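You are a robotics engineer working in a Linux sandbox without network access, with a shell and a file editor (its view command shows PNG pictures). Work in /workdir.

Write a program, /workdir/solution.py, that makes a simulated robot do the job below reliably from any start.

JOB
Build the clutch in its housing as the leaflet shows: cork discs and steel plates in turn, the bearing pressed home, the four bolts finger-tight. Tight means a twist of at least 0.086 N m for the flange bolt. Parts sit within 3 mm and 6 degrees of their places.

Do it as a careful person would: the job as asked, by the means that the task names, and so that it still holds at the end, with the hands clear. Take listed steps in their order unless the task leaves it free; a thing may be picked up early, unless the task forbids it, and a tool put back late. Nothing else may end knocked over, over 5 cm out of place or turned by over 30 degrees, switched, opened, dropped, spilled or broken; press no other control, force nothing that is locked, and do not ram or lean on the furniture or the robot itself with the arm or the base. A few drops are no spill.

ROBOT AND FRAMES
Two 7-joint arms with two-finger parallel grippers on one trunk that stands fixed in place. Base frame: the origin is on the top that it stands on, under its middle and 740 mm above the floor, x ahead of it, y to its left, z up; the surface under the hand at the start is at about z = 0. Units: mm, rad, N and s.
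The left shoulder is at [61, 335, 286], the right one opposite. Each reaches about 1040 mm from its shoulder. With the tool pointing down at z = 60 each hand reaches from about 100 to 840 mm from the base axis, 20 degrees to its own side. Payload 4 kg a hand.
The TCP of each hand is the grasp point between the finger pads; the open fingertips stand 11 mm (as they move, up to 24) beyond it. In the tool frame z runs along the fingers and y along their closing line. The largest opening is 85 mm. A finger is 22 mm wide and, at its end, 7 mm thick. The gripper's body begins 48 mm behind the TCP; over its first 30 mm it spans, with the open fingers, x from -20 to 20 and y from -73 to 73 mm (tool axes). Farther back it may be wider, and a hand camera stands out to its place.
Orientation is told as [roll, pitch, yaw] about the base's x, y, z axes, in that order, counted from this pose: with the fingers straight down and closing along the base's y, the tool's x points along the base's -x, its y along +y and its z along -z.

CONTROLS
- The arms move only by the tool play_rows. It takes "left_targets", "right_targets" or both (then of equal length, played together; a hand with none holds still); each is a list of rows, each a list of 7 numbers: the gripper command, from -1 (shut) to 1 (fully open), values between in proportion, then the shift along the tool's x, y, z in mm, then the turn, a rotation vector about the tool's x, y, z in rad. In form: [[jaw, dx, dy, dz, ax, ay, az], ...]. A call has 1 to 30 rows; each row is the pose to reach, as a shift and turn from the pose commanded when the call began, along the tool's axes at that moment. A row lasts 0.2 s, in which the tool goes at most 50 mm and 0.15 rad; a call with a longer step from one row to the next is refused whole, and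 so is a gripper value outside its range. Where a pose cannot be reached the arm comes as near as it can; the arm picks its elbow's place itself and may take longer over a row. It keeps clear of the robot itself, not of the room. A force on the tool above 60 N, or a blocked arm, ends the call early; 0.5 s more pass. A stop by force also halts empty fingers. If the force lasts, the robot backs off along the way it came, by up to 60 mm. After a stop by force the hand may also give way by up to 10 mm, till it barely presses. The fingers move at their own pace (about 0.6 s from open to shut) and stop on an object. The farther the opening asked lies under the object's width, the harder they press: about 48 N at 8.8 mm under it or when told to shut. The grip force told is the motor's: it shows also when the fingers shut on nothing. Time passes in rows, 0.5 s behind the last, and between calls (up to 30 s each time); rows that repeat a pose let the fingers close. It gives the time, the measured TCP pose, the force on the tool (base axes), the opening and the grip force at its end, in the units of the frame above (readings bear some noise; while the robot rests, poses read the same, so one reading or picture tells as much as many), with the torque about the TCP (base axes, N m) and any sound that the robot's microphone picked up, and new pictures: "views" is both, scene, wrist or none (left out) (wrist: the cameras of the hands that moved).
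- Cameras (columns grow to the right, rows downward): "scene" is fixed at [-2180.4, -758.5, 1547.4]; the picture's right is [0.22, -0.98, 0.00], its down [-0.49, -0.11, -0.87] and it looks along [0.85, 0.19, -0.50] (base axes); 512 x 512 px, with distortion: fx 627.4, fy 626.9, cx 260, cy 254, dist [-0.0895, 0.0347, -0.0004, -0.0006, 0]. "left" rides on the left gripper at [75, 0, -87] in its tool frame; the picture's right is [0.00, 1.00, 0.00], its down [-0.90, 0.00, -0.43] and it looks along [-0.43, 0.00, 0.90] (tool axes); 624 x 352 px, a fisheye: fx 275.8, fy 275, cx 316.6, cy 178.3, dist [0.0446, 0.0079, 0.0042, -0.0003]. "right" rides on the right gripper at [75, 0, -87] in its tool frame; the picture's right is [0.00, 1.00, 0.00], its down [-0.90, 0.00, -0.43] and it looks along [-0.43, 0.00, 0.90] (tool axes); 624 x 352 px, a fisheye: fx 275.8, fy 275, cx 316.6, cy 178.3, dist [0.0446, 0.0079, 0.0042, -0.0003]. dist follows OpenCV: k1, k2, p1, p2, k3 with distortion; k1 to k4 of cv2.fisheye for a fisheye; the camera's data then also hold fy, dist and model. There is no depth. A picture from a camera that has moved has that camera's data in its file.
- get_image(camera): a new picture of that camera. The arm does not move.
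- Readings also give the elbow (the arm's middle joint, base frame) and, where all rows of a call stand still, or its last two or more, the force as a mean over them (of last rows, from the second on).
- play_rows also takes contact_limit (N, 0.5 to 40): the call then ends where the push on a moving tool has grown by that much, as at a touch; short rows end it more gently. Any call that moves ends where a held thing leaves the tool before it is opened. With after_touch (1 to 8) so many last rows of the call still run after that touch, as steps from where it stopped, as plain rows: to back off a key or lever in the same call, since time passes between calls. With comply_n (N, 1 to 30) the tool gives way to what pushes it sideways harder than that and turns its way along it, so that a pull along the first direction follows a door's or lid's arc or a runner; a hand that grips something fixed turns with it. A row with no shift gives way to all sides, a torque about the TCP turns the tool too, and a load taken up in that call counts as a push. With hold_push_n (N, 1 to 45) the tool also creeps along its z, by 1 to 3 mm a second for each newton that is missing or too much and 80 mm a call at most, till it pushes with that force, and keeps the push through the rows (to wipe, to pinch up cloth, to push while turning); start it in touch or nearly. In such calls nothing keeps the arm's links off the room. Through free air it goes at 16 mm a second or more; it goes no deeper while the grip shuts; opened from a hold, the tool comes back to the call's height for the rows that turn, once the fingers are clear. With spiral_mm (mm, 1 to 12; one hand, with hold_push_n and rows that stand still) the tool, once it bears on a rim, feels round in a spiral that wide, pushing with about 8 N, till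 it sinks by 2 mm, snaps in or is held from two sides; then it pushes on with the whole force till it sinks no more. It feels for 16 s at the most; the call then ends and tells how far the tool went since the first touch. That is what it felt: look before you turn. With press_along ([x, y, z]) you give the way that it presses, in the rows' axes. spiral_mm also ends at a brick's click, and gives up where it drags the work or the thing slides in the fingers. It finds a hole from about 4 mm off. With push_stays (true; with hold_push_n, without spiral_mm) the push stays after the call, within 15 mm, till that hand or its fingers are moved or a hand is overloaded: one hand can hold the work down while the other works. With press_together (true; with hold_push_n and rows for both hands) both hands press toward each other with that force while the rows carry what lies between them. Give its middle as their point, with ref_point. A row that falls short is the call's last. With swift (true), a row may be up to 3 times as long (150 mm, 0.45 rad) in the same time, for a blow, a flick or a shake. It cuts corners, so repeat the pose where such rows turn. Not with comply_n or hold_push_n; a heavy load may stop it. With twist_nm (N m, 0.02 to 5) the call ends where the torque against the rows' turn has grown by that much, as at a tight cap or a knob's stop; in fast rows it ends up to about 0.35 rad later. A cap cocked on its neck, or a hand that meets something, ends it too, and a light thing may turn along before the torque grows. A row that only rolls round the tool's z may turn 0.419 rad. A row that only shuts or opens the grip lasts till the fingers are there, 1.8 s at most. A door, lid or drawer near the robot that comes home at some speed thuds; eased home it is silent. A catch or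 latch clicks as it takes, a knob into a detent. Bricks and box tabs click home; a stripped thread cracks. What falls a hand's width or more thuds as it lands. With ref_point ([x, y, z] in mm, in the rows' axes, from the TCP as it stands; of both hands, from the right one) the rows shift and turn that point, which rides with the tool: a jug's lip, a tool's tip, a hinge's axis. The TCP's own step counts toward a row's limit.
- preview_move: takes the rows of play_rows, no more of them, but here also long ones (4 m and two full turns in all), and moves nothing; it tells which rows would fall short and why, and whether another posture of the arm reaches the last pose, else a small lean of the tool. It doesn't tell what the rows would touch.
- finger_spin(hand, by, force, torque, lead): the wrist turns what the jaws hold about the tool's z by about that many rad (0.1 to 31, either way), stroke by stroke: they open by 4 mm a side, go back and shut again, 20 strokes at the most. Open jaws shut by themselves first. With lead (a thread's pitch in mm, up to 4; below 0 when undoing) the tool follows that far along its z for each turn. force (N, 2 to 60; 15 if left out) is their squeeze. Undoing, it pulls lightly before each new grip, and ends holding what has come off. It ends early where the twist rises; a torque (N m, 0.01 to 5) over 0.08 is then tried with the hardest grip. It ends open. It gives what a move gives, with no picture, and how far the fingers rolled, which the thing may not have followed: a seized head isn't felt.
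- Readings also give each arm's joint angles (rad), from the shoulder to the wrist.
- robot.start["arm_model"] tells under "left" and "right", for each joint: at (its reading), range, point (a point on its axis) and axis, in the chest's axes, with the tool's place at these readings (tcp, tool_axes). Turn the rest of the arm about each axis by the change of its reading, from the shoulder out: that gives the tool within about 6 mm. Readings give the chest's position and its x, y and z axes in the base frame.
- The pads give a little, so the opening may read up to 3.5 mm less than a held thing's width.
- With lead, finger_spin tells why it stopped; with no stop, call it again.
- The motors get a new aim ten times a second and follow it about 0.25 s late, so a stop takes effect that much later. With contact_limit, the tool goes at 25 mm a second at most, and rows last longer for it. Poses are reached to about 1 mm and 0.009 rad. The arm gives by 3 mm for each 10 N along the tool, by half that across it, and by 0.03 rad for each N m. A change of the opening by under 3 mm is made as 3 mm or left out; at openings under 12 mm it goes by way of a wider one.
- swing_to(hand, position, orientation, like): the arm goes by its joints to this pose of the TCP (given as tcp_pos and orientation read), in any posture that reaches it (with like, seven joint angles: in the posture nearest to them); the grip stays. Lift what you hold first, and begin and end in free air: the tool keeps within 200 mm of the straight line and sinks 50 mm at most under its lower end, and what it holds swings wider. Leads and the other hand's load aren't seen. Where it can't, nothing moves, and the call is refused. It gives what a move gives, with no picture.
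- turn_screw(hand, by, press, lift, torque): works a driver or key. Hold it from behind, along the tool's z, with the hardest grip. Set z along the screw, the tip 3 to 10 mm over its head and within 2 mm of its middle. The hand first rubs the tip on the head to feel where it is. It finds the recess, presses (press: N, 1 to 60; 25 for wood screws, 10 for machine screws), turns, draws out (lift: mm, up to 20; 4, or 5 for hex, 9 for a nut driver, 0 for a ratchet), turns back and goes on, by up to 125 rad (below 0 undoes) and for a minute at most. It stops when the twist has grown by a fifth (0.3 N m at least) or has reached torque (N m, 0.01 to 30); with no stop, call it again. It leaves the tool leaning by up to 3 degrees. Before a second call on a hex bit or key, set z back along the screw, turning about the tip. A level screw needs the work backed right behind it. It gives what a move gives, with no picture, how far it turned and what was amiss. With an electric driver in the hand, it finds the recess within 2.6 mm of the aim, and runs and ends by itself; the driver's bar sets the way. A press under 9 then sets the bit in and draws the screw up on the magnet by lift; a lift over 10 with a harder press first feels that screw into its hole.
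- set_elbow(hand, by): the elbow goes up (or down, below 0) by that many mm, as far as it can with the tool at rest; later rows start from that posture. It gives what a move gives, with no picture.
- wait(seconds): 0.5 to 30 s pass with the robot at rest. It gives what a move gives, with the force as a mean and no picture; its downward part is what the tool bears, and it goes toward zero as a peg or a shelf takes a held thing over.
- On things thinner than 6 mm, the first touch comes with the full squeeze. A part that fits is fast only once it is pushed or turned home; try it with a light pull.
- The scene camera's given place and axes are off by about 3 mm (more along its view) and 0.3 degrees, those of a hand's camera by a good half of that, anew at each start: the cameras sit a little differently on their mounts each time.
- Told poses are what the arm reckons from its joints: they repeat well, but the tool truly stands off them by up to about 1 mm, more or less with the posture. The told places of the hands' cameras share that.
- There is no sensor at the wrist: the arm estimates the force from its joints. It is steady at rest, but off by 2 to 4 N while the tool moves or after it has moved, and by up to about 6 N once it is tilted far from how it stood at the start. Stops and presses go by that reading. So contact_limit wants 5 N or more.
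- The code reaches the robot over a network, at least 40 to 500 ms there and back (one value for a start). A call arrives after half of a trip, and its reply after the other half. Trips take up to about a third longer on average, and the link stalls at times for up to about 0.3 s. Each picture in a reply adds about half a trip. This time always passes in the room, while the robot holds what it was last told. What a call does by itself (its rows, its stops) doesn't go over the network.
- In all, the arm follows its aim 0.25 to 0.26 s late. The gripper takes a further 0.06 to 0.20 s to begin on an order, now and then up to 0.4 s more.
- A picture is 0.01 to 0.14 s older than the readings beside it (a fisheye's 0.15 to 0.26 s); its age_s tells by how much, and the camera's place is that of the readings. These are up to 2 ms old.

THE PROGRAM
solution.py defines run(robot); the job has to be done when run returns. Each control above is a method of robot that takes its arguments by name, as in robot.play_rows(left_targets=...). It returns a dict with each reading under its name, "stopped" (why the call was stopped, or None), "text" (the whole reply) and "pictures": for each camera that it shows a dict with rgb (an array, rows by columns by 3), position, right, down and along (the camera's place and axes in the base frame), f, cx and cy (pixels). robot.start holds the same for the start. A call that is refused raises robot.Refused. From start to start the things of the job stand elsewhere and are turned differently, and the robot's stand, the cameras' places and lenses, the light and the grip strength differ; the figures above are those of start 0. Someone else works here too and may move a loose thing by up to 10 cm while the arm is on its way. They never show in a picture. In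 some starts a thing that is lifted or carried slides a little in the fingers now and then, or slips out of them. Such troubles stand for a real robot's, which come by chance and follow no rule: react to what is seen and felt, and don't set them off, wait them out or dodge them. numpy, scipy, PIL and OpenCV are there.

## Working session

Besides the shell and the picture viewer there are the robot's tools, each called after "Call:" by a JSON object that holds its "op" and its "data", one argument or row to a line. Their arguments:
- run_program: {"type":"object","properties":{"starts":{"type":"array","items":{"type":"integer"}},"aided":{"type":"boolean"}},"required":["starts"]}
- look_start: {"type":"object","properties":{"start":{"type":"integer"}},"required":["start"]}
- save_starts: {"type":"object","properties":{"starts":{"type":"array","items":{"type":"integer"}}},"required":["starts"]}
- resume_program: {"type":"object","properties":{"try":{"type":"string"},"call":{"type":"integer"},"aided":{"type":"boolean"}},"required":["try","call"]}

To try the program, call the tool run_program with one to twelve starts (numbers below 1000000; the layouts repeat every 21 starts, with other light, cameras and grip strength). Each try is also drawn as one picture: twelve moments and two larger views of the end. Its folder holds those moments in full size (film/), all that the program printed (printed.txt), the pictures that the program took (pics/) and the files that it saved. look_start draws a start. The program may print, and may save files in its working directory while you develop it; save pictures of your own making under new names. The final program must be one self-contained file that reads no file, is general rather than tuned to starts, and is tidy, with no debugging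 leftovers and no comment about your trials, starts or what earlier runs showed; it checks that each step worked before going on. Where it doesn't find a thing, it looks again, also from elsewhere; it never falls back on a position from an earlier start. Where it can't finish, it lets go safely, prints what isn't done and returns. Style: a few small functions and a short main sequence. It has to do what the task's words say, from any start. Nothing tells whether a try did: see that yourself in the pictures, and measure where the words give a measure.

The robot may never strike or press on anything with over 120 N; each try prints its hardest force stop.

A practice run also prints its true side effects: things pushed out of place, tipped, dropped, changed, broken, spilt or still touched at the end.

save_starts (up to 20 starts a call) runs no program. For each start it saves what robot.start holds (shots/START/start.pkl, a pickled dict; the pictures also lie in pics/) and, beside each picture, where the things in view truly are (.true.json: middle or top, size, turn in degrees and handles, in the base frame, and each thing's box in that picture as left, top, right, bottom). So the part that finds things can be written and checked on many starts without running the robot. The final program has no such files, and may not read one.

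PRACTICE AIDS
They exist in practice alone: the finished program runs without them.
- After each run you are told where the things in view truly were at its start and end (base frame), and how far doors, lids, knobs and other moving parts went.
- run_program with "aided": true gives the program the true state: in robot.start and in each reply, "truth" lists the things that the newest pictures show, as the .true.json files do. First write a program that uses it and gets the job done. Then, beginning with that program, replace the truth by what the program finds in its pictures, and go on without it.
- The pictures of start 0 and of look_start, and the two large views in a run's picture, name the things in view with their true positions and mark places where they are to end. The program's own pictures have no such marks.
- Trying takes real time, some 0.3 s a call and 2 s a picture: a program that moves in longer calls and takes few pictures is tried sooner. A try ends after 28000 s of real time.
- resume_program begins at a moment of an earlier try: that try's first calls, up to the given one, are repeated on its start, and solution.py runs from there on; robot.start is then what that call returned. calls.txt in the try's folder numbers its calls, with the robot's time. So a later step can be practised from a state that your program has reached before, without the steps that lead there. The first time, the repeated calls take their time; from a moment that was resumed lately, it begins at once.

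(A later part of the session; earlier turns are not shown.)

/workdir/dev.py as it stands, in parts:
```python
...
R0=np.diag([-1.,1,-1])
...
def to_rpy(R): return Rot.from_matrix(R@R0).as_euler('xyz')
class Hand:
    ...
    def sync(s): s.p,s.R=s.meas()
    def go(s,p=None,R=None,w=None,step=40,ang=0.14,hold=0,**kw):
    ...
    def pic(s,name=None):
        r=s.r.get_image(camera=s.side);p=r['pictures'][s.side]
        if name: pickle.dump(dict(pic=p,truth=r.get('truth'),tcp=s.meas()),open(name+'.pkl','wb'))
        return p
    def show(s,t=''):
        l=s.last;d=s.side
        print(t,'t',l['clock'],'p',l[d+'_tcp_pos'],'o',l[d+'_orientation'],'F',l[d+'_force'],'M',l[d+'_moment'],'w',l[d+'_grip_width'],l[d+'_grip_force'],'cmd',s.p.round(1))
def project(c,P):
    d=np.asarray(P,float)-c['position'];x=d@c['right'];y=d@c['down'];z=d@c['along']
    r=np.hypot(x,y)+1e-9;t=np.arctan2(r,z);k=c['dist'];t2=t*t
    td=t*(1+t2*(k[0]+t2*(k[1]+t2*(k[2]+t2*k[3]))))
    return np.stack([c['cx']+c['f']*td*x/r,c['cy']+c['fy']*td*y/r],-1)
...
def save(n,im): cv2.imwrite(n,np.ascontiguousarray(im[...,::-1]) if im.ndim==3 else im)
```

```bash
cd /workdir; cat >> dev.py <<'E'

# ---------------------------------------------------------------- kinematics
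CAM=np.array([75.,0,-87])
MIR=np.diag([1.,-1,1])
def rz(a): c,s=np.cos(a),np.sin(a);return np.array([[c,-s,0],[s,c,0],[0,0,1]])
def ry(a): c,s=np.cos(a),np.sin(a);return np.array([[c,0,s],[0,1,0],[-s,0,c]])
def rx(a): c,s=np.cos(a),np.sin(a);return np.array([[1,0,0],[0,c,-s],[0,s,c]])
def wrap(a): return (a+np.pi)%(2*np.pi)-np.pi
LIM=np.array([3.054,2.199,3.054,2.53,3.054,2.042,3.054])
def ik(side,p,R,psi=0.):
    if side=='right': p=MIR@p;R=MIR@R@MIR
    W=p-309.5*R[:,2]-[60,330,285.8];d=np.linalg.norm(W);a,b=420.8,314.3
    c=(d*d-a*a-b*b)/(2*a*b)
    if abs(c)>=1: return None
    q4=np.arccos(c);q2=np.arccos(W[2]/d)-np.arctan2(b*np.sin(q4),a+b*c)
    U=Rot.from_rotvec(W/d*psi).as_matrix()@rz(np.arctan2(W[1],W[0]))@ry(q2)
    if psi==0: q1,q3=-np.arctan2(W[1],W[0]),0.
    else:
        q1=-np.arctan2(U[1,2],U[0,2]);q2=np.arccos(U[2,2]);q3=np.arctan2(U[2,1],-U[2,0])
        if abs(q3)>np.pi/2: q1,q2,q3=wrap(q1+np.pi),-q2,wrap(q3+np.pi)
    V=(U@ry(q4)).T@R@np.diag([-1.,-1,1])
    q5=np.arctan2(V[1,2],V[0,2]);q6=np.arccos(np.clip(V[2,2],-1,1));q7=np.arctan2(V[2,1],-V[2,0])
    return np.array([q1,q2,q3,q4,q5,q6,q7])
def ok(q,m=0.06): return q is not None and np.all(np.abs(q)<LIM-m)
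def swing(h,p,R,psi=0.):
    q=ik(h.side,np.array(p,float),R,psi)
    h.last=h.r.swing_to(hand=h.side,position=[float(v) for v in p],orientation=[float(v) for v in to_rpy(R)],like=[float(v) for v in q])
    h.sync();return q
def tool(yaw,pitch=0.): return rz(yaw)@ry(-pitch)@R0   # pitch>0: fingers point ahead, the camera sinks
def view(t,yaw,pitch,dist,off):
    """camera sees t at dist, off rad from the tool's z toward the fingers"""
    R=tool(yaw,pitch);return np.array(t,float)-R@(CAM+dist*np.array([-np.sin(off),0,np.cos(off)])),R
E
cat > solution.py <<'E'
import sys;sys.path.insert(0,'/workdir')
from dev import *
np.set_printoptions(precision=3,suppress=True,linewidth=200)
def shoot(h,name,t,views):
    for i,(yaw,pit,dist,off) in enumerate(views):
        p,R=view(t,yaw,pit,dist,off);q=ik(h.side,p,R)
        if not ok(q): print(name,i,'no ik',q);continue
        h.sync();h.go([*h.p[:2],max(h.p[2],170)])
        try: swing(h,[*p[:2],max(p[2],170)],R)
        except h.r.Refused as e: print(name,i,'refused',e);continue
        h.go(p,R,hold=2);h.show(f'{name}{i}');h.pic(f'{name}{i}')
        if i==0: print(q,h.last[h.side+'_joint angles'])
    h.sync();h.go([*h.p[:2],max(h.p[2],170)])
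def run(robot):
    h=Hand(robot,'right');l=Hand(robot,'left');P=np.pi
    shoot(h,'hous',[265,0,50],[(-P/2,0,150,0.35),(P,0,150,0.35),(0,0,150,0.35),(0,-0.4,140,0.4),(P/2,0.5,130,0.2),(-P/2,0.5,130,0.2)])
    shoot(h,'cen',[435,-23,45],[(P,0,130,0.3),(0,0,130,0.3),(0,-0.4,140,0.4),(P/2,0.7,110,0.1),(0,0.7,120,0.1)])
    shoot(h,'steel',[394,-169,14],[(P,-0.4,140,0.4),(P/2,0.8,110,0.1)])
    shoot(h,'bear',[540,-216,5],[(0.,0,118,0.3),(0.,0.8,75,0.)])
    shoot(h,'bolta',[506,-132,7],[(0.,0,118,0.3),(0.,0.8,75,0.)])
    shoot(h,'boltb',[603,-336,7],[(P,0,118,0.3),(P/2,0.8,75,0.),(-P/2,0.8,75,0.),(0,0.8,75,0.)])
    shoot(h,'boltc',[418,-505,7],[(P/2,0,118,0.3),(P/2,0.8,75,0.)])
    shoot(h,'strip',[330,-450,15],[(P/2,0,140,0.3),(P/2,0.7,100,0.)])
    swing(h,[300,-500,300],tool(P))
    shoot(l,'pin',[252,-182,7],[(P/2,0,130,0.3),(0,0,130,0.3),(-1.,0.7,100,0.)])
    shoot(l,'plate',[137,-152,9],[(P/2,-0.3,145,0.35),(P,0,135,0.35),(P,0.7,120,0.1),(-P/2,0.8,100,0.1)])
    shoot(l,'cork',[396,165,15],[(P,-0.4,140,0.4),(-P/2,0.8,110,0.1)])
    shoot(l,'wash',[418,425,18],[(P,0,120,0.3),(-P/2,0.8,80,0.)])
    shoot(l,'spr',[501,287,12],[(P,0,120,0.3),(P,0.8,75,0.)])
    print(l.last['text'])
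    l.sync();l.go([200,300,150],tool(P));print(l.last['text'])
E
```

```text
(no output)
```

Call:
{"op": "run_program", "data": {
  "starts": [1]
}}

```text
start 1: the program ran to its end; ended at 332 s after 155 calls; force stops 0; side effects: none; picture: runs/003_start1/film.png
truly, at the start (base frame, mm): thrust washer middle [418.0, 425.0, 18.0], turned -90.0 degrees; clutch centre middle [435.0, -23.0, 27.0], turned -90.0 degrees; cork disc middle [246.0, 165.0, 14.0], turned -78.0 degrees; plain steel plate middle [244.0, -168.0, 13.0], turned -83.0 degrees; cork disc middle [246.0, 315.0, 14.0], turned -60.0 degrees; plain steel plate middle [243.0, -318.0, 13.0], turned -69.0 degrees; cork disc middle [396.0, 165.0, 14.0], turned -42.0 degrees; plain steel plate middle [394.0, -169.0, 13.0], turned -55.0 degrees; cork disc middle [396.0, 315.0, 14.0], turned -24.0 degrees; spring plate middle [137.0, -152.0, 9.0], turned 92.0 degrees; lifter pin middle [252.0, -182.0, 7.0], turned 44.0 degrees; green spring middle [212.0, 513.0, 12.0], turned 142.0 degrees; green spring middle [501.0, 287.0, 12.0], turned 88.0 degrees; green spring middle [585.0, 388.0, 12.0], turned -111.0 degrees; green spring middle [351.0, 496.0, 12.0], turned -172.0 degrees; release bearing middle [540.0, -216.0, 5.0], turned 41.0 degrees
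truly, at the end (base frame, mm): thrust washer middle [418.0, 425.0, 18.0], turned -90.0 degrees; clutch centre middle [435.0, -23.0, 27.0], turned -90.0 degrees; cork disc middle [246.0, 165.0, 14.0], turned -78.0 degrees; plain steel plate middle [244.0, -168.0, 13.0], turned -83.0 degrees; cork disc middle [246.0, 315.0, 14.0], turned -60.0 degrees; plain steel plate middle [243.0, -318.0, 13.0], turned -69.0 degrees; cork disc middle [396.0, 165.0, 14.0], turned -42.0 degrees; plain steel plate middle [394.0, -169.0, 13.0], turned -55.0 degrees; cork disc middle [396.0, 315.0, 14.0], turned -24.0 degrees; spring plate middle [137.0, -152.0, 9.0], turned 92.0 degrees; lifter pin middle [252.0, -182.0, 7.0], turned 44.0 degrees; green spring middle [212.0, 513.0, 12.0], turned 142.0 degrees; green spring middle [501.0, 287.0, 12.0], turned 88.0 degrees; green spring middle [585.0, 388.0, 12.0], turned -111.0 degrees; green spring middle [351.0, 496.0, 12.0], turned -172.0 degrees; release bearing middle [540.0, -216.0, 5.0], turned 41.0 degrees
396.  136.5  76.6]
wash0 t 308.9 p [379.1, 424.8, 45.2] o [0.002, 0.002, 3.136] F [0.1, -1.1, 1.9] M [0.13, 0.04, 0.23] w 85.2 0.1 cmd [378.5 425.   45.6]
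[-0.29   0.539  0.     2.223  0.     0.38   0.29 ] [-0.286, 0.539, 0.012, 2.224, -0.021, 0.379, 0.321]
wash1 t 315.3 p [417.1, 368.1, 67.1] o [0.0, -0.801, -1.573] F [0.2, -3.0, 1.9] M [0.31, 0.0, -0.06] w 85.2 0.1 cmd [418.  367.7  66.9]
spr0 t 321.9 p [460.8, 287.0, 39.3] o [0.0, 0.0, -3.14] F [-0.4, -0.7, 0.1] M [-0.04, 0.03, 0.13] w 85.2 0.1 cmd [461.5 287.   39.6]
[ 0.107  0.638  0.     1.995  0.     0.508 -0.107] [0.101, 0.639, -0.005, 1.998, 0.007, 0.504, -0.112]
spr1 t 328.5 p [440.7, 287.0, 57.3] o [0.002, -0.797, -3.142] F [-3.2, -2.0, 2.2] M [-0.05, -0.57, -0.34] w 85.2 0.0 cmd [440.1 287.   57.4]
clock: 329.9
left_tcp_pos: [440.6, 287.2, 170.6]
left_orientation: [0.002, -0.796, -3.14]
left_force: [-2.6, -3.4, 1.0]
left_moment: [0.15, -0.49, -0.64]
left_grip_width: 85.2
left_grip_force: 0.0
left_joint angles: [0.063, 0.908, -0.01, 1.189, -0.047, 1.84, -0.068]
left_elbow: [391.2, 315.0, 545.0]
right_tcp_pos: [299.9, -500.2, 299.6]
right_orientation: [0.0, 0.003, 3.138]
right_force: [0.9, -1.0, -2.6]
right_moment: [0.26, 0.29, -0.14]
right_grip_width: 85.2
right_grip_force: 0.1
right_joint angles: [-0.682, -0.012, -0.059, 1.897, -0.002, 1.253, 0.621]
right_elbow: [53.0, -330.9, 707.1]
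left joints allow a turn about the tool's z of: [3.84, -3.491]
chest position: [0.2, 0.2, 285.8]
chest axes: [[1.0, 0.0, 0.0], [0.0, 1.0, 0.0], [0.0, 0.0, 1.0]]
head pan, tilt: [-0.003, 1.059]
clock: 332.3
left_tcp_pos: [210.3, 300.2, 151.0]
left_orientation: [-0.004, -0.037, 3.14]
left_force: [1.2, -2.6, -0.6]
left_moment: [0.27, 0.24, -0.06]
left_grip_width: 85.2
left_grip_force: 0.1
left_joint angles: [-0.236, -0.073, -0.384, 2.532, -0.044, 0.714, -0.11]
left_elbow: [26.9, 328.0, 705.0]
left hand out of reach, approached as far as the arm can: row 7 (row 7: joint 4 at its end (1 is at the shoulder); short by 10.0 mm and 0.035 rad)
right_tcp_pos: [299.9, -500.2, 299.6]
right_orientation: [0.0, 0.003, 3.138]
right_force: [0.8, -0.9, -2.9]
right_moment: [0.24, 0.29, -0.15]
right_grip_width: 85.2
right_grip_force: 0.0
right_joint angles: [-0.682, -0.012, -0.059, 1.897, -0.002, 1.251, 0.621]
right_elbow: [52.1, -331.0, 707.0]
left joints allow a turn about the tool's z of: [3.142, -2.967]
chest position: [0.2, 0.2, 285.8]
chest axes: [[1.0, 0.0, 0.0], [0.0, 1.0, 0.0], [0.0, 0.0, 1.0]]
head pan, tilt: [-0.003, 1.059]
```

```bash
cd /workdir; grep -E "refused|no ik|stopped" runs/003_start1/printed.txt | cut -c1-250; grep -E "^\[" runs/003_start1/printed.txt | head -5;  cat > tmp/sheet.py <<'E'
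import sys;sys.path.insert(0,'/workdir')
from dev import *
def L(d,k): return pickle.load(open(f'{d}/{k}.pkl','rb'))['pic']
def crop(c,t,half,scale):
    u,v=project(c,t).round().astype(int)
    im=cv2.copyMakeBorder(c['rgb'],400,400,400,400,0)[v+400-half:v+400+half,u+400-half:u+400+half]
    return cv2.resize(im[::-1,::-1],None,fx=scale,fy=scale,interpolation=cv2.INTER_CUBIC)
def grid(ims,n):
    ims=list(ims)
    while len(ims)%n: ims.append(np.zeros_like(ims[0]))
    return np.vstack([np.hstack(ims[i:i+n]) for i in range(0,len(ims),n)])
E
cat > tmp/a.py <<'E'
from sheet import *
d='runs/003_start1'
import glob
names=sorted(os.path.basename(f)[:-4] for f in glob.glob(d+'/*.pkl'));print(names)
ims=[crop(L(d,k),[265,0,40],150,1.6) for k in names if k.startswith('hous')][:6]
ims+=[crop(L(d,k),[435,-23,30],120,2) for k in names if k.startswith('cen')]
save('tmp/a.png',grid(ims,4))
E
python3 tmp/a.py
```

```text
steel 0 no ik [ 0.735  0.555  0.     2.528  2.302  0.358 -3.029]
boltb 3 no ik [-0.016  0.818  0.     2.083 -3.12   0.56  -0.007]
cork 0 no ik [ 0.741  0.552  0.     2.514  2.26   0.348 -2.991]
[0.981 0.445 0.    2.057 0.    0.639 0.59 ] [0.944, 0.445, -0.044, 2.058, 0.03, 0.639, 0.565]
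[ 0.737  0.629  0.     1.784  0.     0.729 -0.737] [0.731, 0.628, -0.003, 1.785, 0.002, 0.726, -0.733]
[0.216 0.842 0.    1.531 0.    0.769 2.926] [0.122, 0.853, -0.155, 1.525, 0.168, 0.778, 2.794]
[0.387 0.826 0.    1.56  0.    0.756 2.755] [0.351, 0.827, -0.056, 1.564, 0.056, 0.752, 2.716]
[-0.012  0.791  0.     1.646  0.     0.705  0.012] [-0.019, 0.792, -0.003, 1.644, 0.002, 0.709, 0.021]
['bear0', 'bear1', 'bolta0', 'bolta1', 'boltb0', 'boltb1', 'boltb2', 'boltc0', 'boltc1', 'cen0', 'cen1', 'cen2', 'cen3', 'cen4', 'cork1', 'hous0', 'hous1', 'hous2', 'hous3', 'hous4', 'hous5', 'pin0', 'pin1', 'pin2', 'plate0', 'plate1', 'plate2', 'plate3', 'spr0', 'spr1', 'steel1', 'strip0', 'strip1', 'wash0', 'wash1']
```

View /workdir/tmp/a.png

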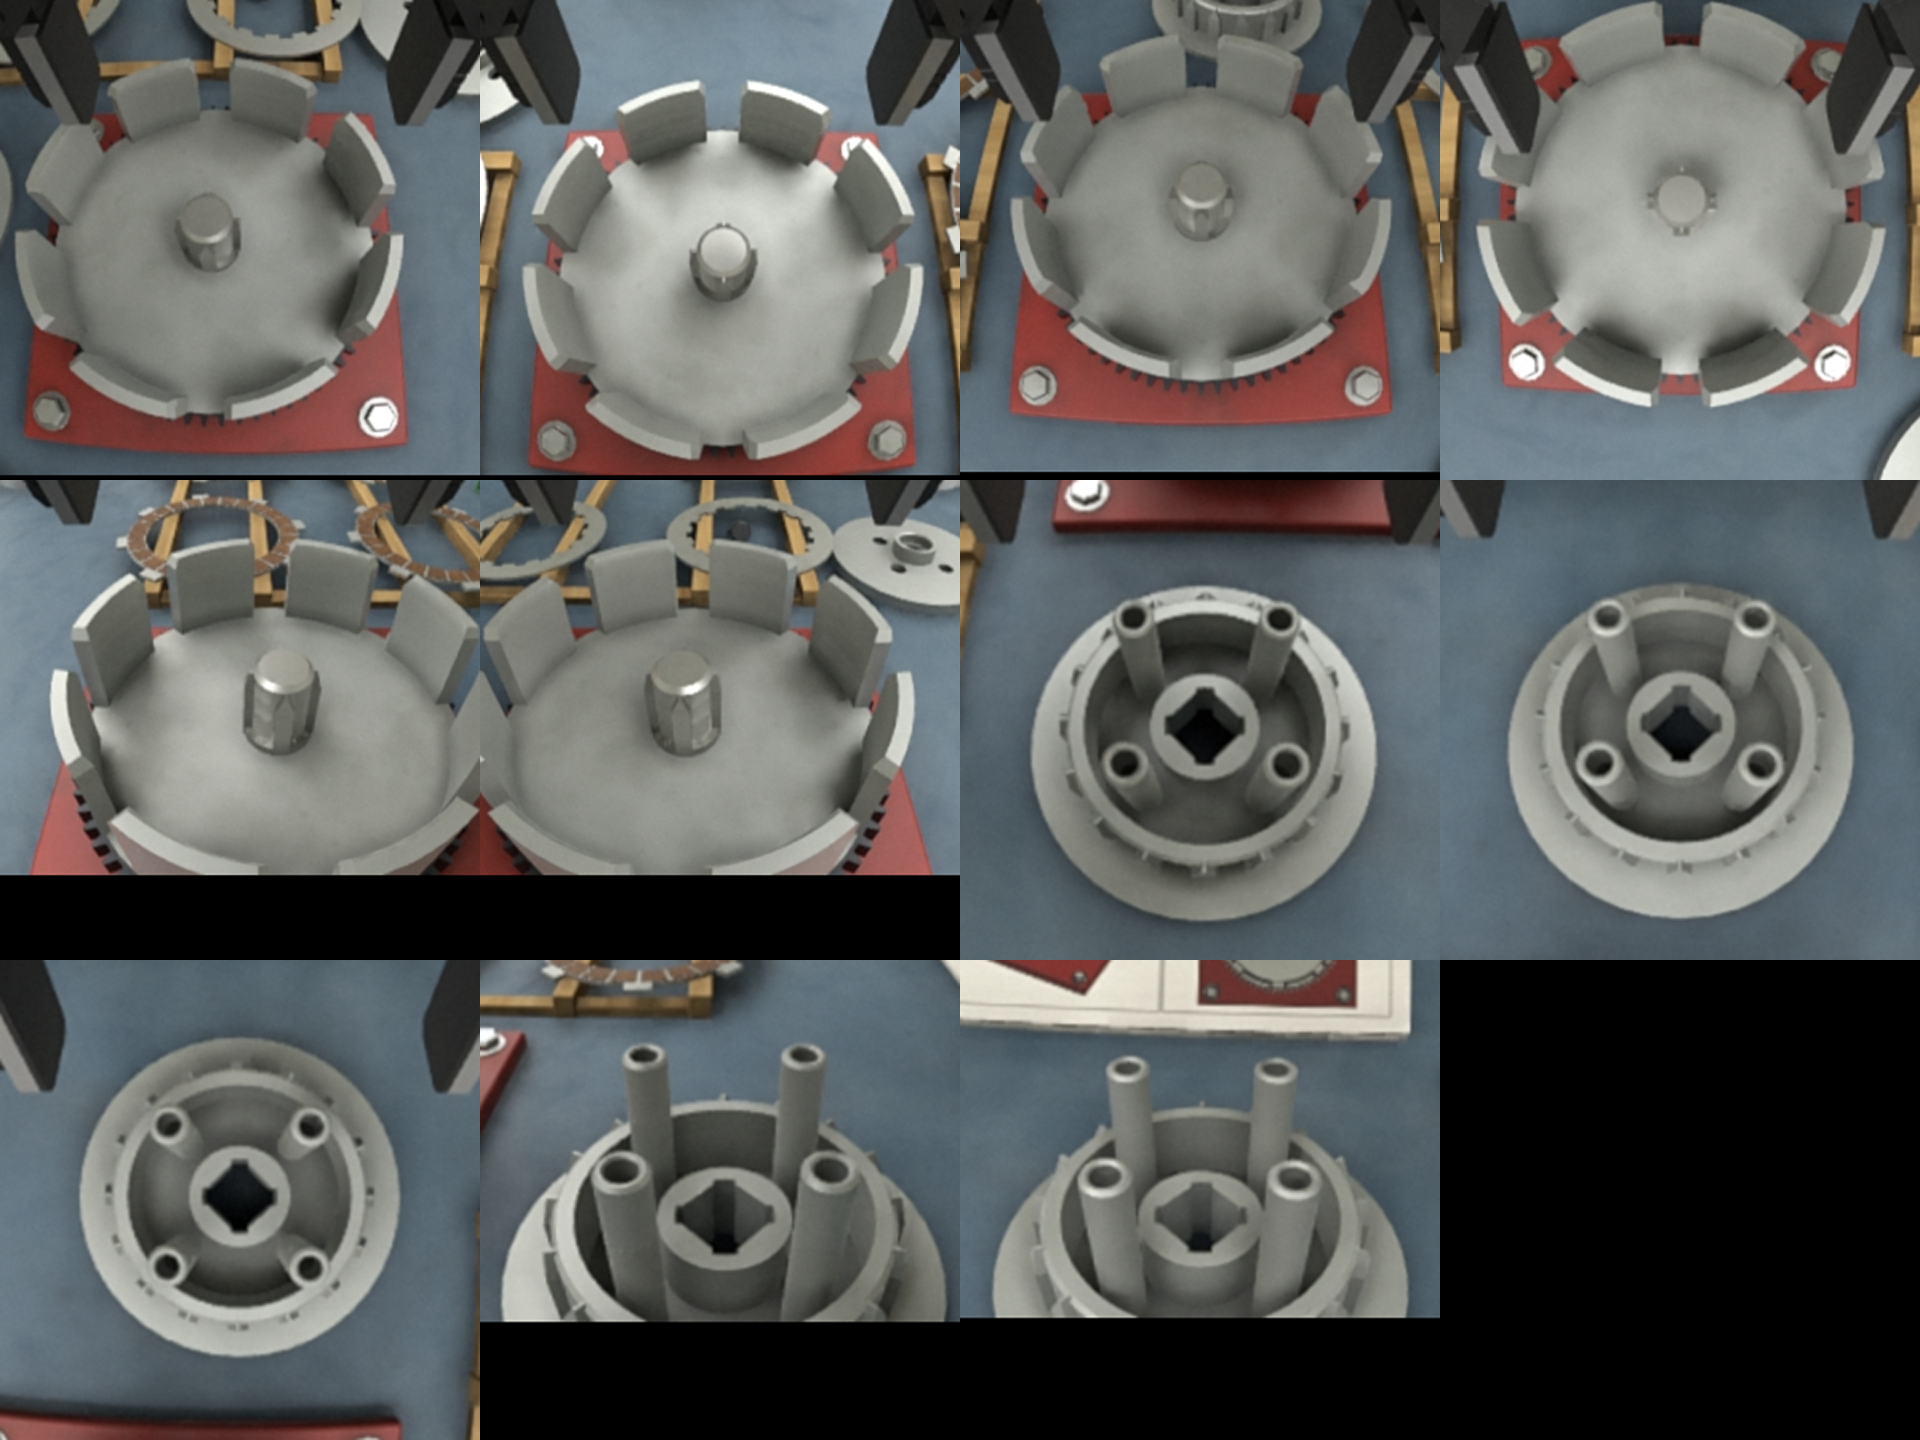

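```bash
cd /workdir; cat > tmp/a.py <<'E'
from sheet import *
d='runs/003_start1'
T={'bear':[540,-216,5],'bolta':[506,-132,7],'boltb':[603,-336,7],'boltc':[418,-505,7],'pin':[252,-182,7],'spr':[501,287,12]}
ims=[]
for k in ['bear0','bear1','bolta0','bolta1','boltb0','boltb1','boltb2','boltc0','boltc1','pin0','pin1','pin2','spr0','spr1']:
    ims.append(crop(L(d,k),T[k[:-1]],60,2.5))
ims.append(crop(L(d,'wash1'),[418,425,18],100,1.5))
ims.append(crop(L(d,'wash0'),[418,425,18],100,1.5))
for k in range(4): ims.append(crop(L(d,f'plate{k}'),[137,-152,9],150,1))
ims.append(crop(L(d,'steel1'),[394,-169,14],150,1))
ims.append(crop(L(d,'cork1'),[396,165,15],150,1))
ims.append(crop(L(d,'strip0'),[330,-450,15],150,1))
ims.append(crop(L(d,'strip1'),[330,-450,15],150,1))
save('tmp/a.png',grid(ims,6))
E
python3 tmp/a.py
```

```text
(no output)
```

View /workdir/tmp/a.png

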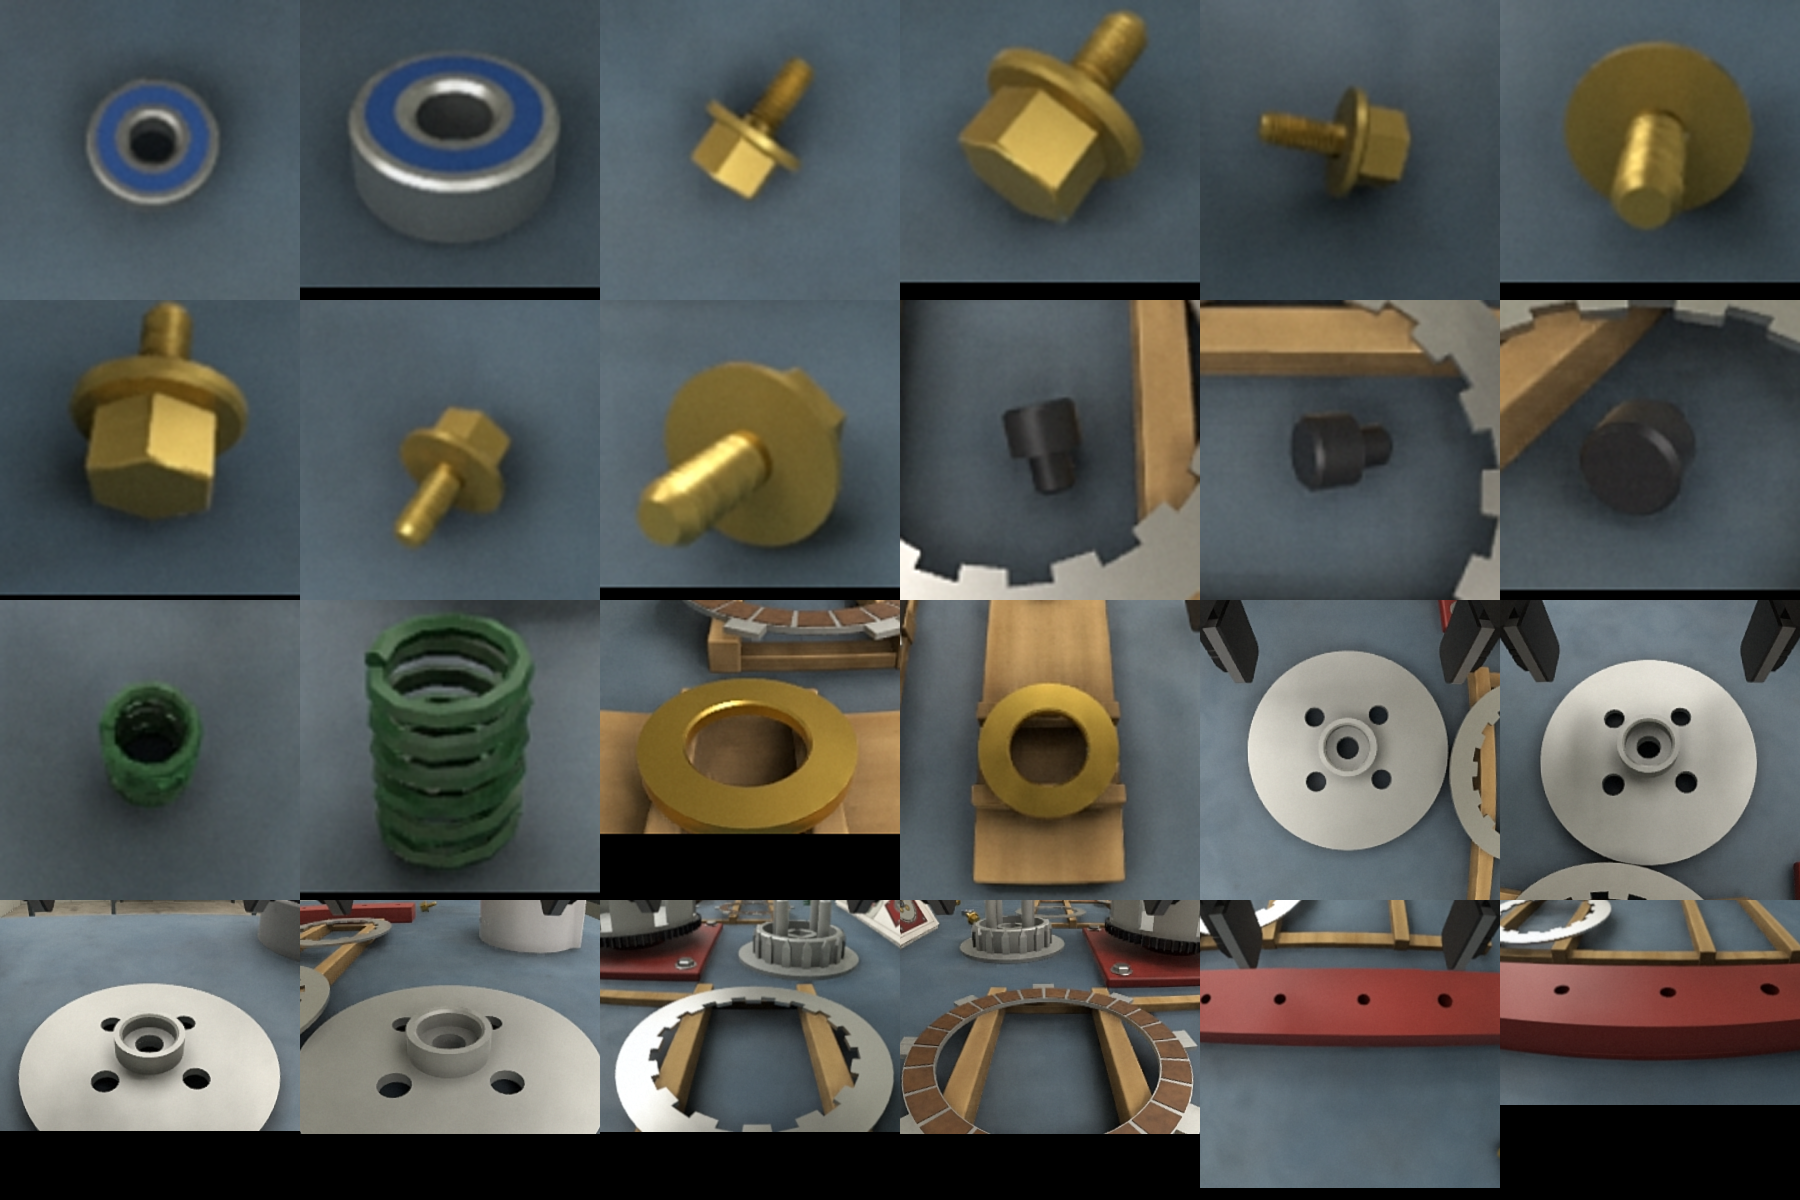

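```bash
cd /workdir; cat > tmp/meas.py <<'E'
from sheet import *
from scipy.optimize import least_squares
from scipy.ndimage import map_coordinates, gaussian_filter
np.set_printoptions(precision=2,suppress=True,linewidth=200)
def adj(c,e):
    c=dict(c);A=np.stack([c['right'],c['down'],c['along']],1);c['position']=c['position']+A@e[:3];A=A@Rot.from_rotvec(e[3:6]/100).as_matrix()
    c['right'],c['down'],c['along']=A.T;return c
def edges(c,P,T,rng):
    uv=project(c,P);t=project(c,P+0.1*T)-uv;t/=np.linalg.norm(t,axis=1,keepdims=True)+1e-9;n=np.stack([-t[:,1],t[:,0]],1)
    s=np.arange(-rng-1,rng+1.01,0.25);q=uv[:,None]+s[None,:,None]*n[:,None]
    if 'g' not in c: c['g']=gaussian_filter(c['rgb'].astype('f4'),(0.6,0.6,0))
    pr=np.stack([map_coordinates(c['g'][...,k],[q[...,1],q[...,0]],order=1,mode='nearest') for k in range(3)],-1)
    g=np.linalg.norm(pr[:,8:]-pr[:,:-8],axis=-1);s=s[4:-4];i=(g*np.exp(-0.3*(s/rng)**2)).argmax(1);m=g[np.arange(len(g)),i]
    good=(m>8)&(i>0)&(i<len(s)-1)&(uv[:,0]>3)&(uv[:,0]<620)&(uv[:,1]>3)&(uv[:,1]<348)
    return uv+s[i][:,None]*n,n,good
def circ(x,y,z,r,a=None):
    a=np.linspace(0,2*np.pi,72,endpoint=False) if a is None else a
    return np.stack([x+r*np.cos(a),y+r*np.sin(a),z+0*a],1),np.stack([-np.sin(a),np.cos(a),0*a],1)
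def cat(*l): return np.vstack([a[0] for a in l]),np.vstack([a[1] for a in l])
def fit(cs,model,x,e=None,cal=False,rngs=(5,4,3,2,2,1.5)):
    x=np.array(x,float);e=np.zeros(6) if e is None else e.copy();n=len(x)
    for rng in rngs:
        obs=[edges(adj(c,e),*model(x,c),rng) for c in cs]
        def res(v):
            ee=v[n:] if cal else e
            r=[(((project(adj(c,ee),model(v[:n],c)[0])-o[0])*o[1]).sum(1))[o[2]] for c,o in zip(cs,obs)]
            return np.concatenate(r+[ee*[.3,.3,.3,1,1,1]])
        s=least_squares(res,np.r_[x,e] if cal else x,loss='cauchy',f_scale=0.2*rng);x=s.x[:n]
        if cal:e=s.x[n:]
    return x,e,np.median(np.abs(s.fun))
def draw(c,P,t,half,scale,e=np.zeros(6)):
    im=crop(c,t,half,scale).copy();o=project(c,t).round()
    for u,v in project(adj(c,e),P):
        cv2.circle(im,(int((half-0.5-(u-o[0]))*scale*8),int((half-0.5-(v-o[1]))*scale*8)),8,(255,0,0),-1,cv2.LINE_AA,3)
    return im
E
cat > tmp/a.py <<'E'
from meas import *
d='runs/003_start1'
def tri(obs):
    A=np.zeros((3,3));b=np.zeros(3)
    for c,uv in obs:
        r=ray(c,np.array(uv,float));M=np.eye(3)-np.outer(r,r);A+=M;b+=M@c['position']
    return np.linalg.solve(A,b)
def un(k,t,half,scale,px):
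    c=L(d,k);o=project(c,t).round();return c,(o[0]+half-0.5-px[0]/scale,o[1]+half-0.5-px[1]/scale)
H=lambda k,x,y:un(f'hous{k}',[265,0,40],150,1.6,(x%480,y%480))
C=lambda k,x,y:un(f'cen{k}',[435,-23,30],120,2,(x%480,y%480))
print('shaft top',tri([H(0,204,217),H(1,723,248),H(2,1201,185),H(3,1682,199),H(4,284,669),H(5,682,669)]))
print('post',tri([C(1,1608,617),C(2,169,1124),C(4,1127,1068),C(0,1288,763)]),tri([C(1,1753,617),C(2,310,1125),C(4,1277,1070),C(0,1124,763)]))
print('hub',tri([C(1,1681,719),C(2,240,1195),C(4,1201,1215),C(0,1204,724),C(3,724,1215)]))
print('finger top',tri([H(2,1184,40),H(3,1662,6),H(1,746,455)]))
print('bolt',tri([H(2,1036,385),H(3,1526,364)]))
c,uv=H(3,1500,385);print(hit(c,uv,8))
cs=[L(d,f'cen{k}') for k in range(5)]
def m(x,c):
    o=[circ(x[0]+x[3]*np.cos(a),x[1]+x[3]*np.sin(a),x[4],x[5],np.linspace(0,6.28,16,endpoint=False)) for a in x[2]+np.arange(4)*np.pi/2]
    return cat(*o,circ(x[0],x[1],x[6],x[7]),circ(x[0],x[1],x[8],x[9]),circ(x[0],x[1],x[10],x[11]),circ(x[0],x[1],x[10],x[12]))
x,e,r=fit(cs,m,[435,-23,np.pi/4,25,54,3,2,54,27,14,27,34,38],cal=True);print(x,e,r)
save('tmp/a.png',grid([draw(c,m(x,c)[0],[435,-23,30],110,2.5,e) for c in cs[:1]+cs[2:4]],3))
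E
python3 tmp/a.py
```

```text
shaft top [276.17  -0.13  62.47]
post [452.2   -6.06  55.55] [452.1  -40.    55.07]
hub [435.65 -23.05  24.61]
finger top [336.01   6.04  67.26]
bolt [210.27  65.93  11.35]
[198.29  80.07   8.  ]
[435.15 -22.41   0.78  24.28  54.39   2.94   5.4   53.46  23.17  14.93  27.03  32.55  36.78] [ 1.01 -0.46 -0.39 -0.08 -0.02 -0.03] 0.23904886128547254
```

View /workdir/tmp/a.png

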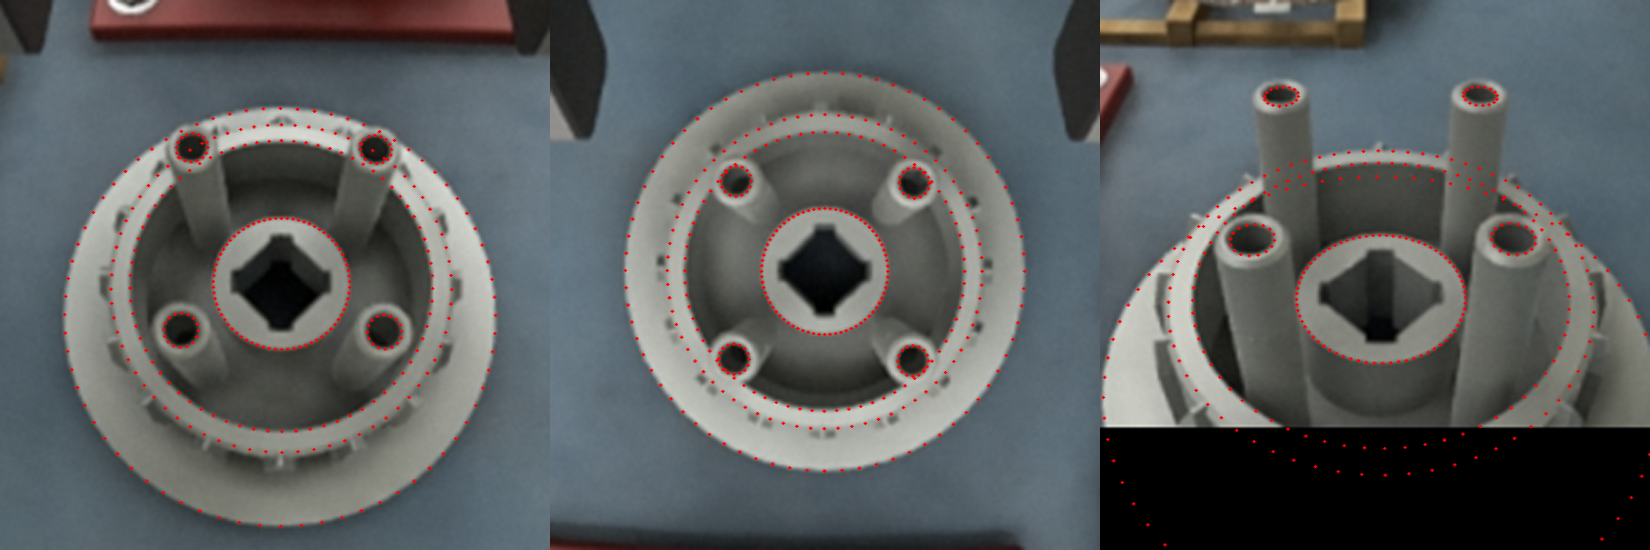

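```bash
cd /workdir; cat > tmp/a.py <<'E'
from meas import *
d='runs/003_start1'
e=np.array([1.01,-0.46,-0.39,-0.08,-0.02,-0.03])
cs=[L(d,f'hous{k}') for k in range(6)]
A=(np.radians(np.linspace(8,37,7))[None]+np.arange(8)[:,None]*np.pi/4).ravel()
def sq(x,y,z,h):
    t=np.linspace(-h,h,20)*.95;o=np.ones(20)
    P=np.vstack([np.c_[t,h*o],np.c_[t,-h*o],np.c_[h*o,t],np.c_[-h*o,t]]);T=np.repeat([[1,0,0],[1,0,0],[0,1,0],[0,1,0]],20,0)
    return np.c_[P+[x,y],np.full(80,z)],T
def m(x,c): return cat(circ(x[0],x[1],x[2],x[3],A),circ(x[0],x[1],x[4],x[5],A),circ(x[0],x[1],x[6],x[7],A),circ(x[0],x[1],x[8],x[9],A[::2]),sq(x[0],x[1],x[10],x[11]))
x,e2,r=fit(cs,m,[276,0,66,61,66,57,30,56,62,7,8,80],e);print('hous',x,r)
ims=[draw(c,m(x,c)[0],[276,0,40],150,2,e) for c in (cs[1],cs[4])]
ims.append(top(adj(cs[3],e),[276,0,x[2]],150,150,.25))
st=pickle.load(open('shots/1/start.pkl','rb'))
ims.append(top(adj(L(d,'steel1'),e),[394,-169,14],150,150,.25))
ims.append(top(L(d,'pin0'),[244,-168,14],150,150,.25))
ims.append(top(L(d,'cork1'),[396,165,15],150,150,.25))
for im in ims[2:]:
    for k in range(0,600,40): cv2.line(im,(k+20,295),(k+20,305),(255,255,0));cv2.line(im,(295,k+20),(305,k+20),(255,255,0))
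save('tmp/a.png',grid(ims,3))
cs=[L(d,f'plate{k}') for k in range(4)]
def m(x,c):
    o=[circ(x[0]+x[3]*np.cos(a),x[1]+x[3]*np.sin(a),x[4],x[5],np.linspace(0,6.28,16,endpoint=False)) for a in x[2]+np.arange(4)*np.pi/2]
    return cat(*o,circ(x[0],x[1],x[4],x[6]),circ(x[0],x[1],x[7],x[8]),circ(x[0],x[1],x[7],x[9]),circ(x[0],x[1],x[10],x[11]))
x,el,r=fit(cs,m,[137,-152,np.radians(47),24,8,5.5,55,18,15,11.5,10,6],cal=True,rngs=(6,5,4,3,2,2,2));print('plate',x,el,r)
ims=[draw(c,m(x,c)[0],[137,-152,9],100,2.5,el) for c in cs[1:4:2]]
cs=[L(d,f'wash{k}') for k in range(2)]
m=lambda x,c:cat(circ(x[0],x[1],x[2],x[3]),circ(x[0],x[1],x[2],x[4]))
print('wash',fit(cs,m,[418,425,20,20,11],el))
cs=[L(d,f'bear{k}') for k in range(2)]
m=lambda x,c:cat(circ(x[0],x[1],x[2],x[3]),circ(x[0],x[1],x[2],x[4]))
print('bear seal',fit(cs,m,[540,-216,9,9.5,6],e))
for k,t in (('boltb0',[603,-336,9]),('spr0',[501,287,24]),('pin0',[252,-182,7]),('bear0',[540,-216,9])):
    im=top(adj(L(d,k),e if k[0]=='b' else el),t,50,50,.1)
    for j in range(0,500,50): cv2.line(im,(j,245),(j,255),(255,255,0));cv2.line(im,(245,j),(255,j),(255,255,0))
    ims.append(im)
save('tmp/b.png',grid(ims,3))
E
python3 tmp/a.py
```

```text
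hous [276.4    0.24  68.32  61.66  68.21  57.48  33.91  56.14  62.26   6.91   7.2   79.5 ] 0.24557986025146608
plate [ 136.77 -151.67    0.82   24.82    8.18    5.39   55.75   18.27   14.73   12.16   11.2     5.88] [ 0.2  -1.01 -1.28 -0.63 -0.6   0.1 ] 0.24690629798685934
wash (array([418.06, 425.51,  19.26,  20.52,  11.55]), array([ 0.2 , -1.01, -1.28, -0.63, -0.6 ,  0.1 ]), np.float64(0.2800510228791323))
bear seal (array([ 539.81, -215.55,    9.41,   10.81,    4.01]), array([ 1.01, -0.46, -0.39, -0.08, -0.02, -0.03]), np.float64(0.22652304070556034))
```

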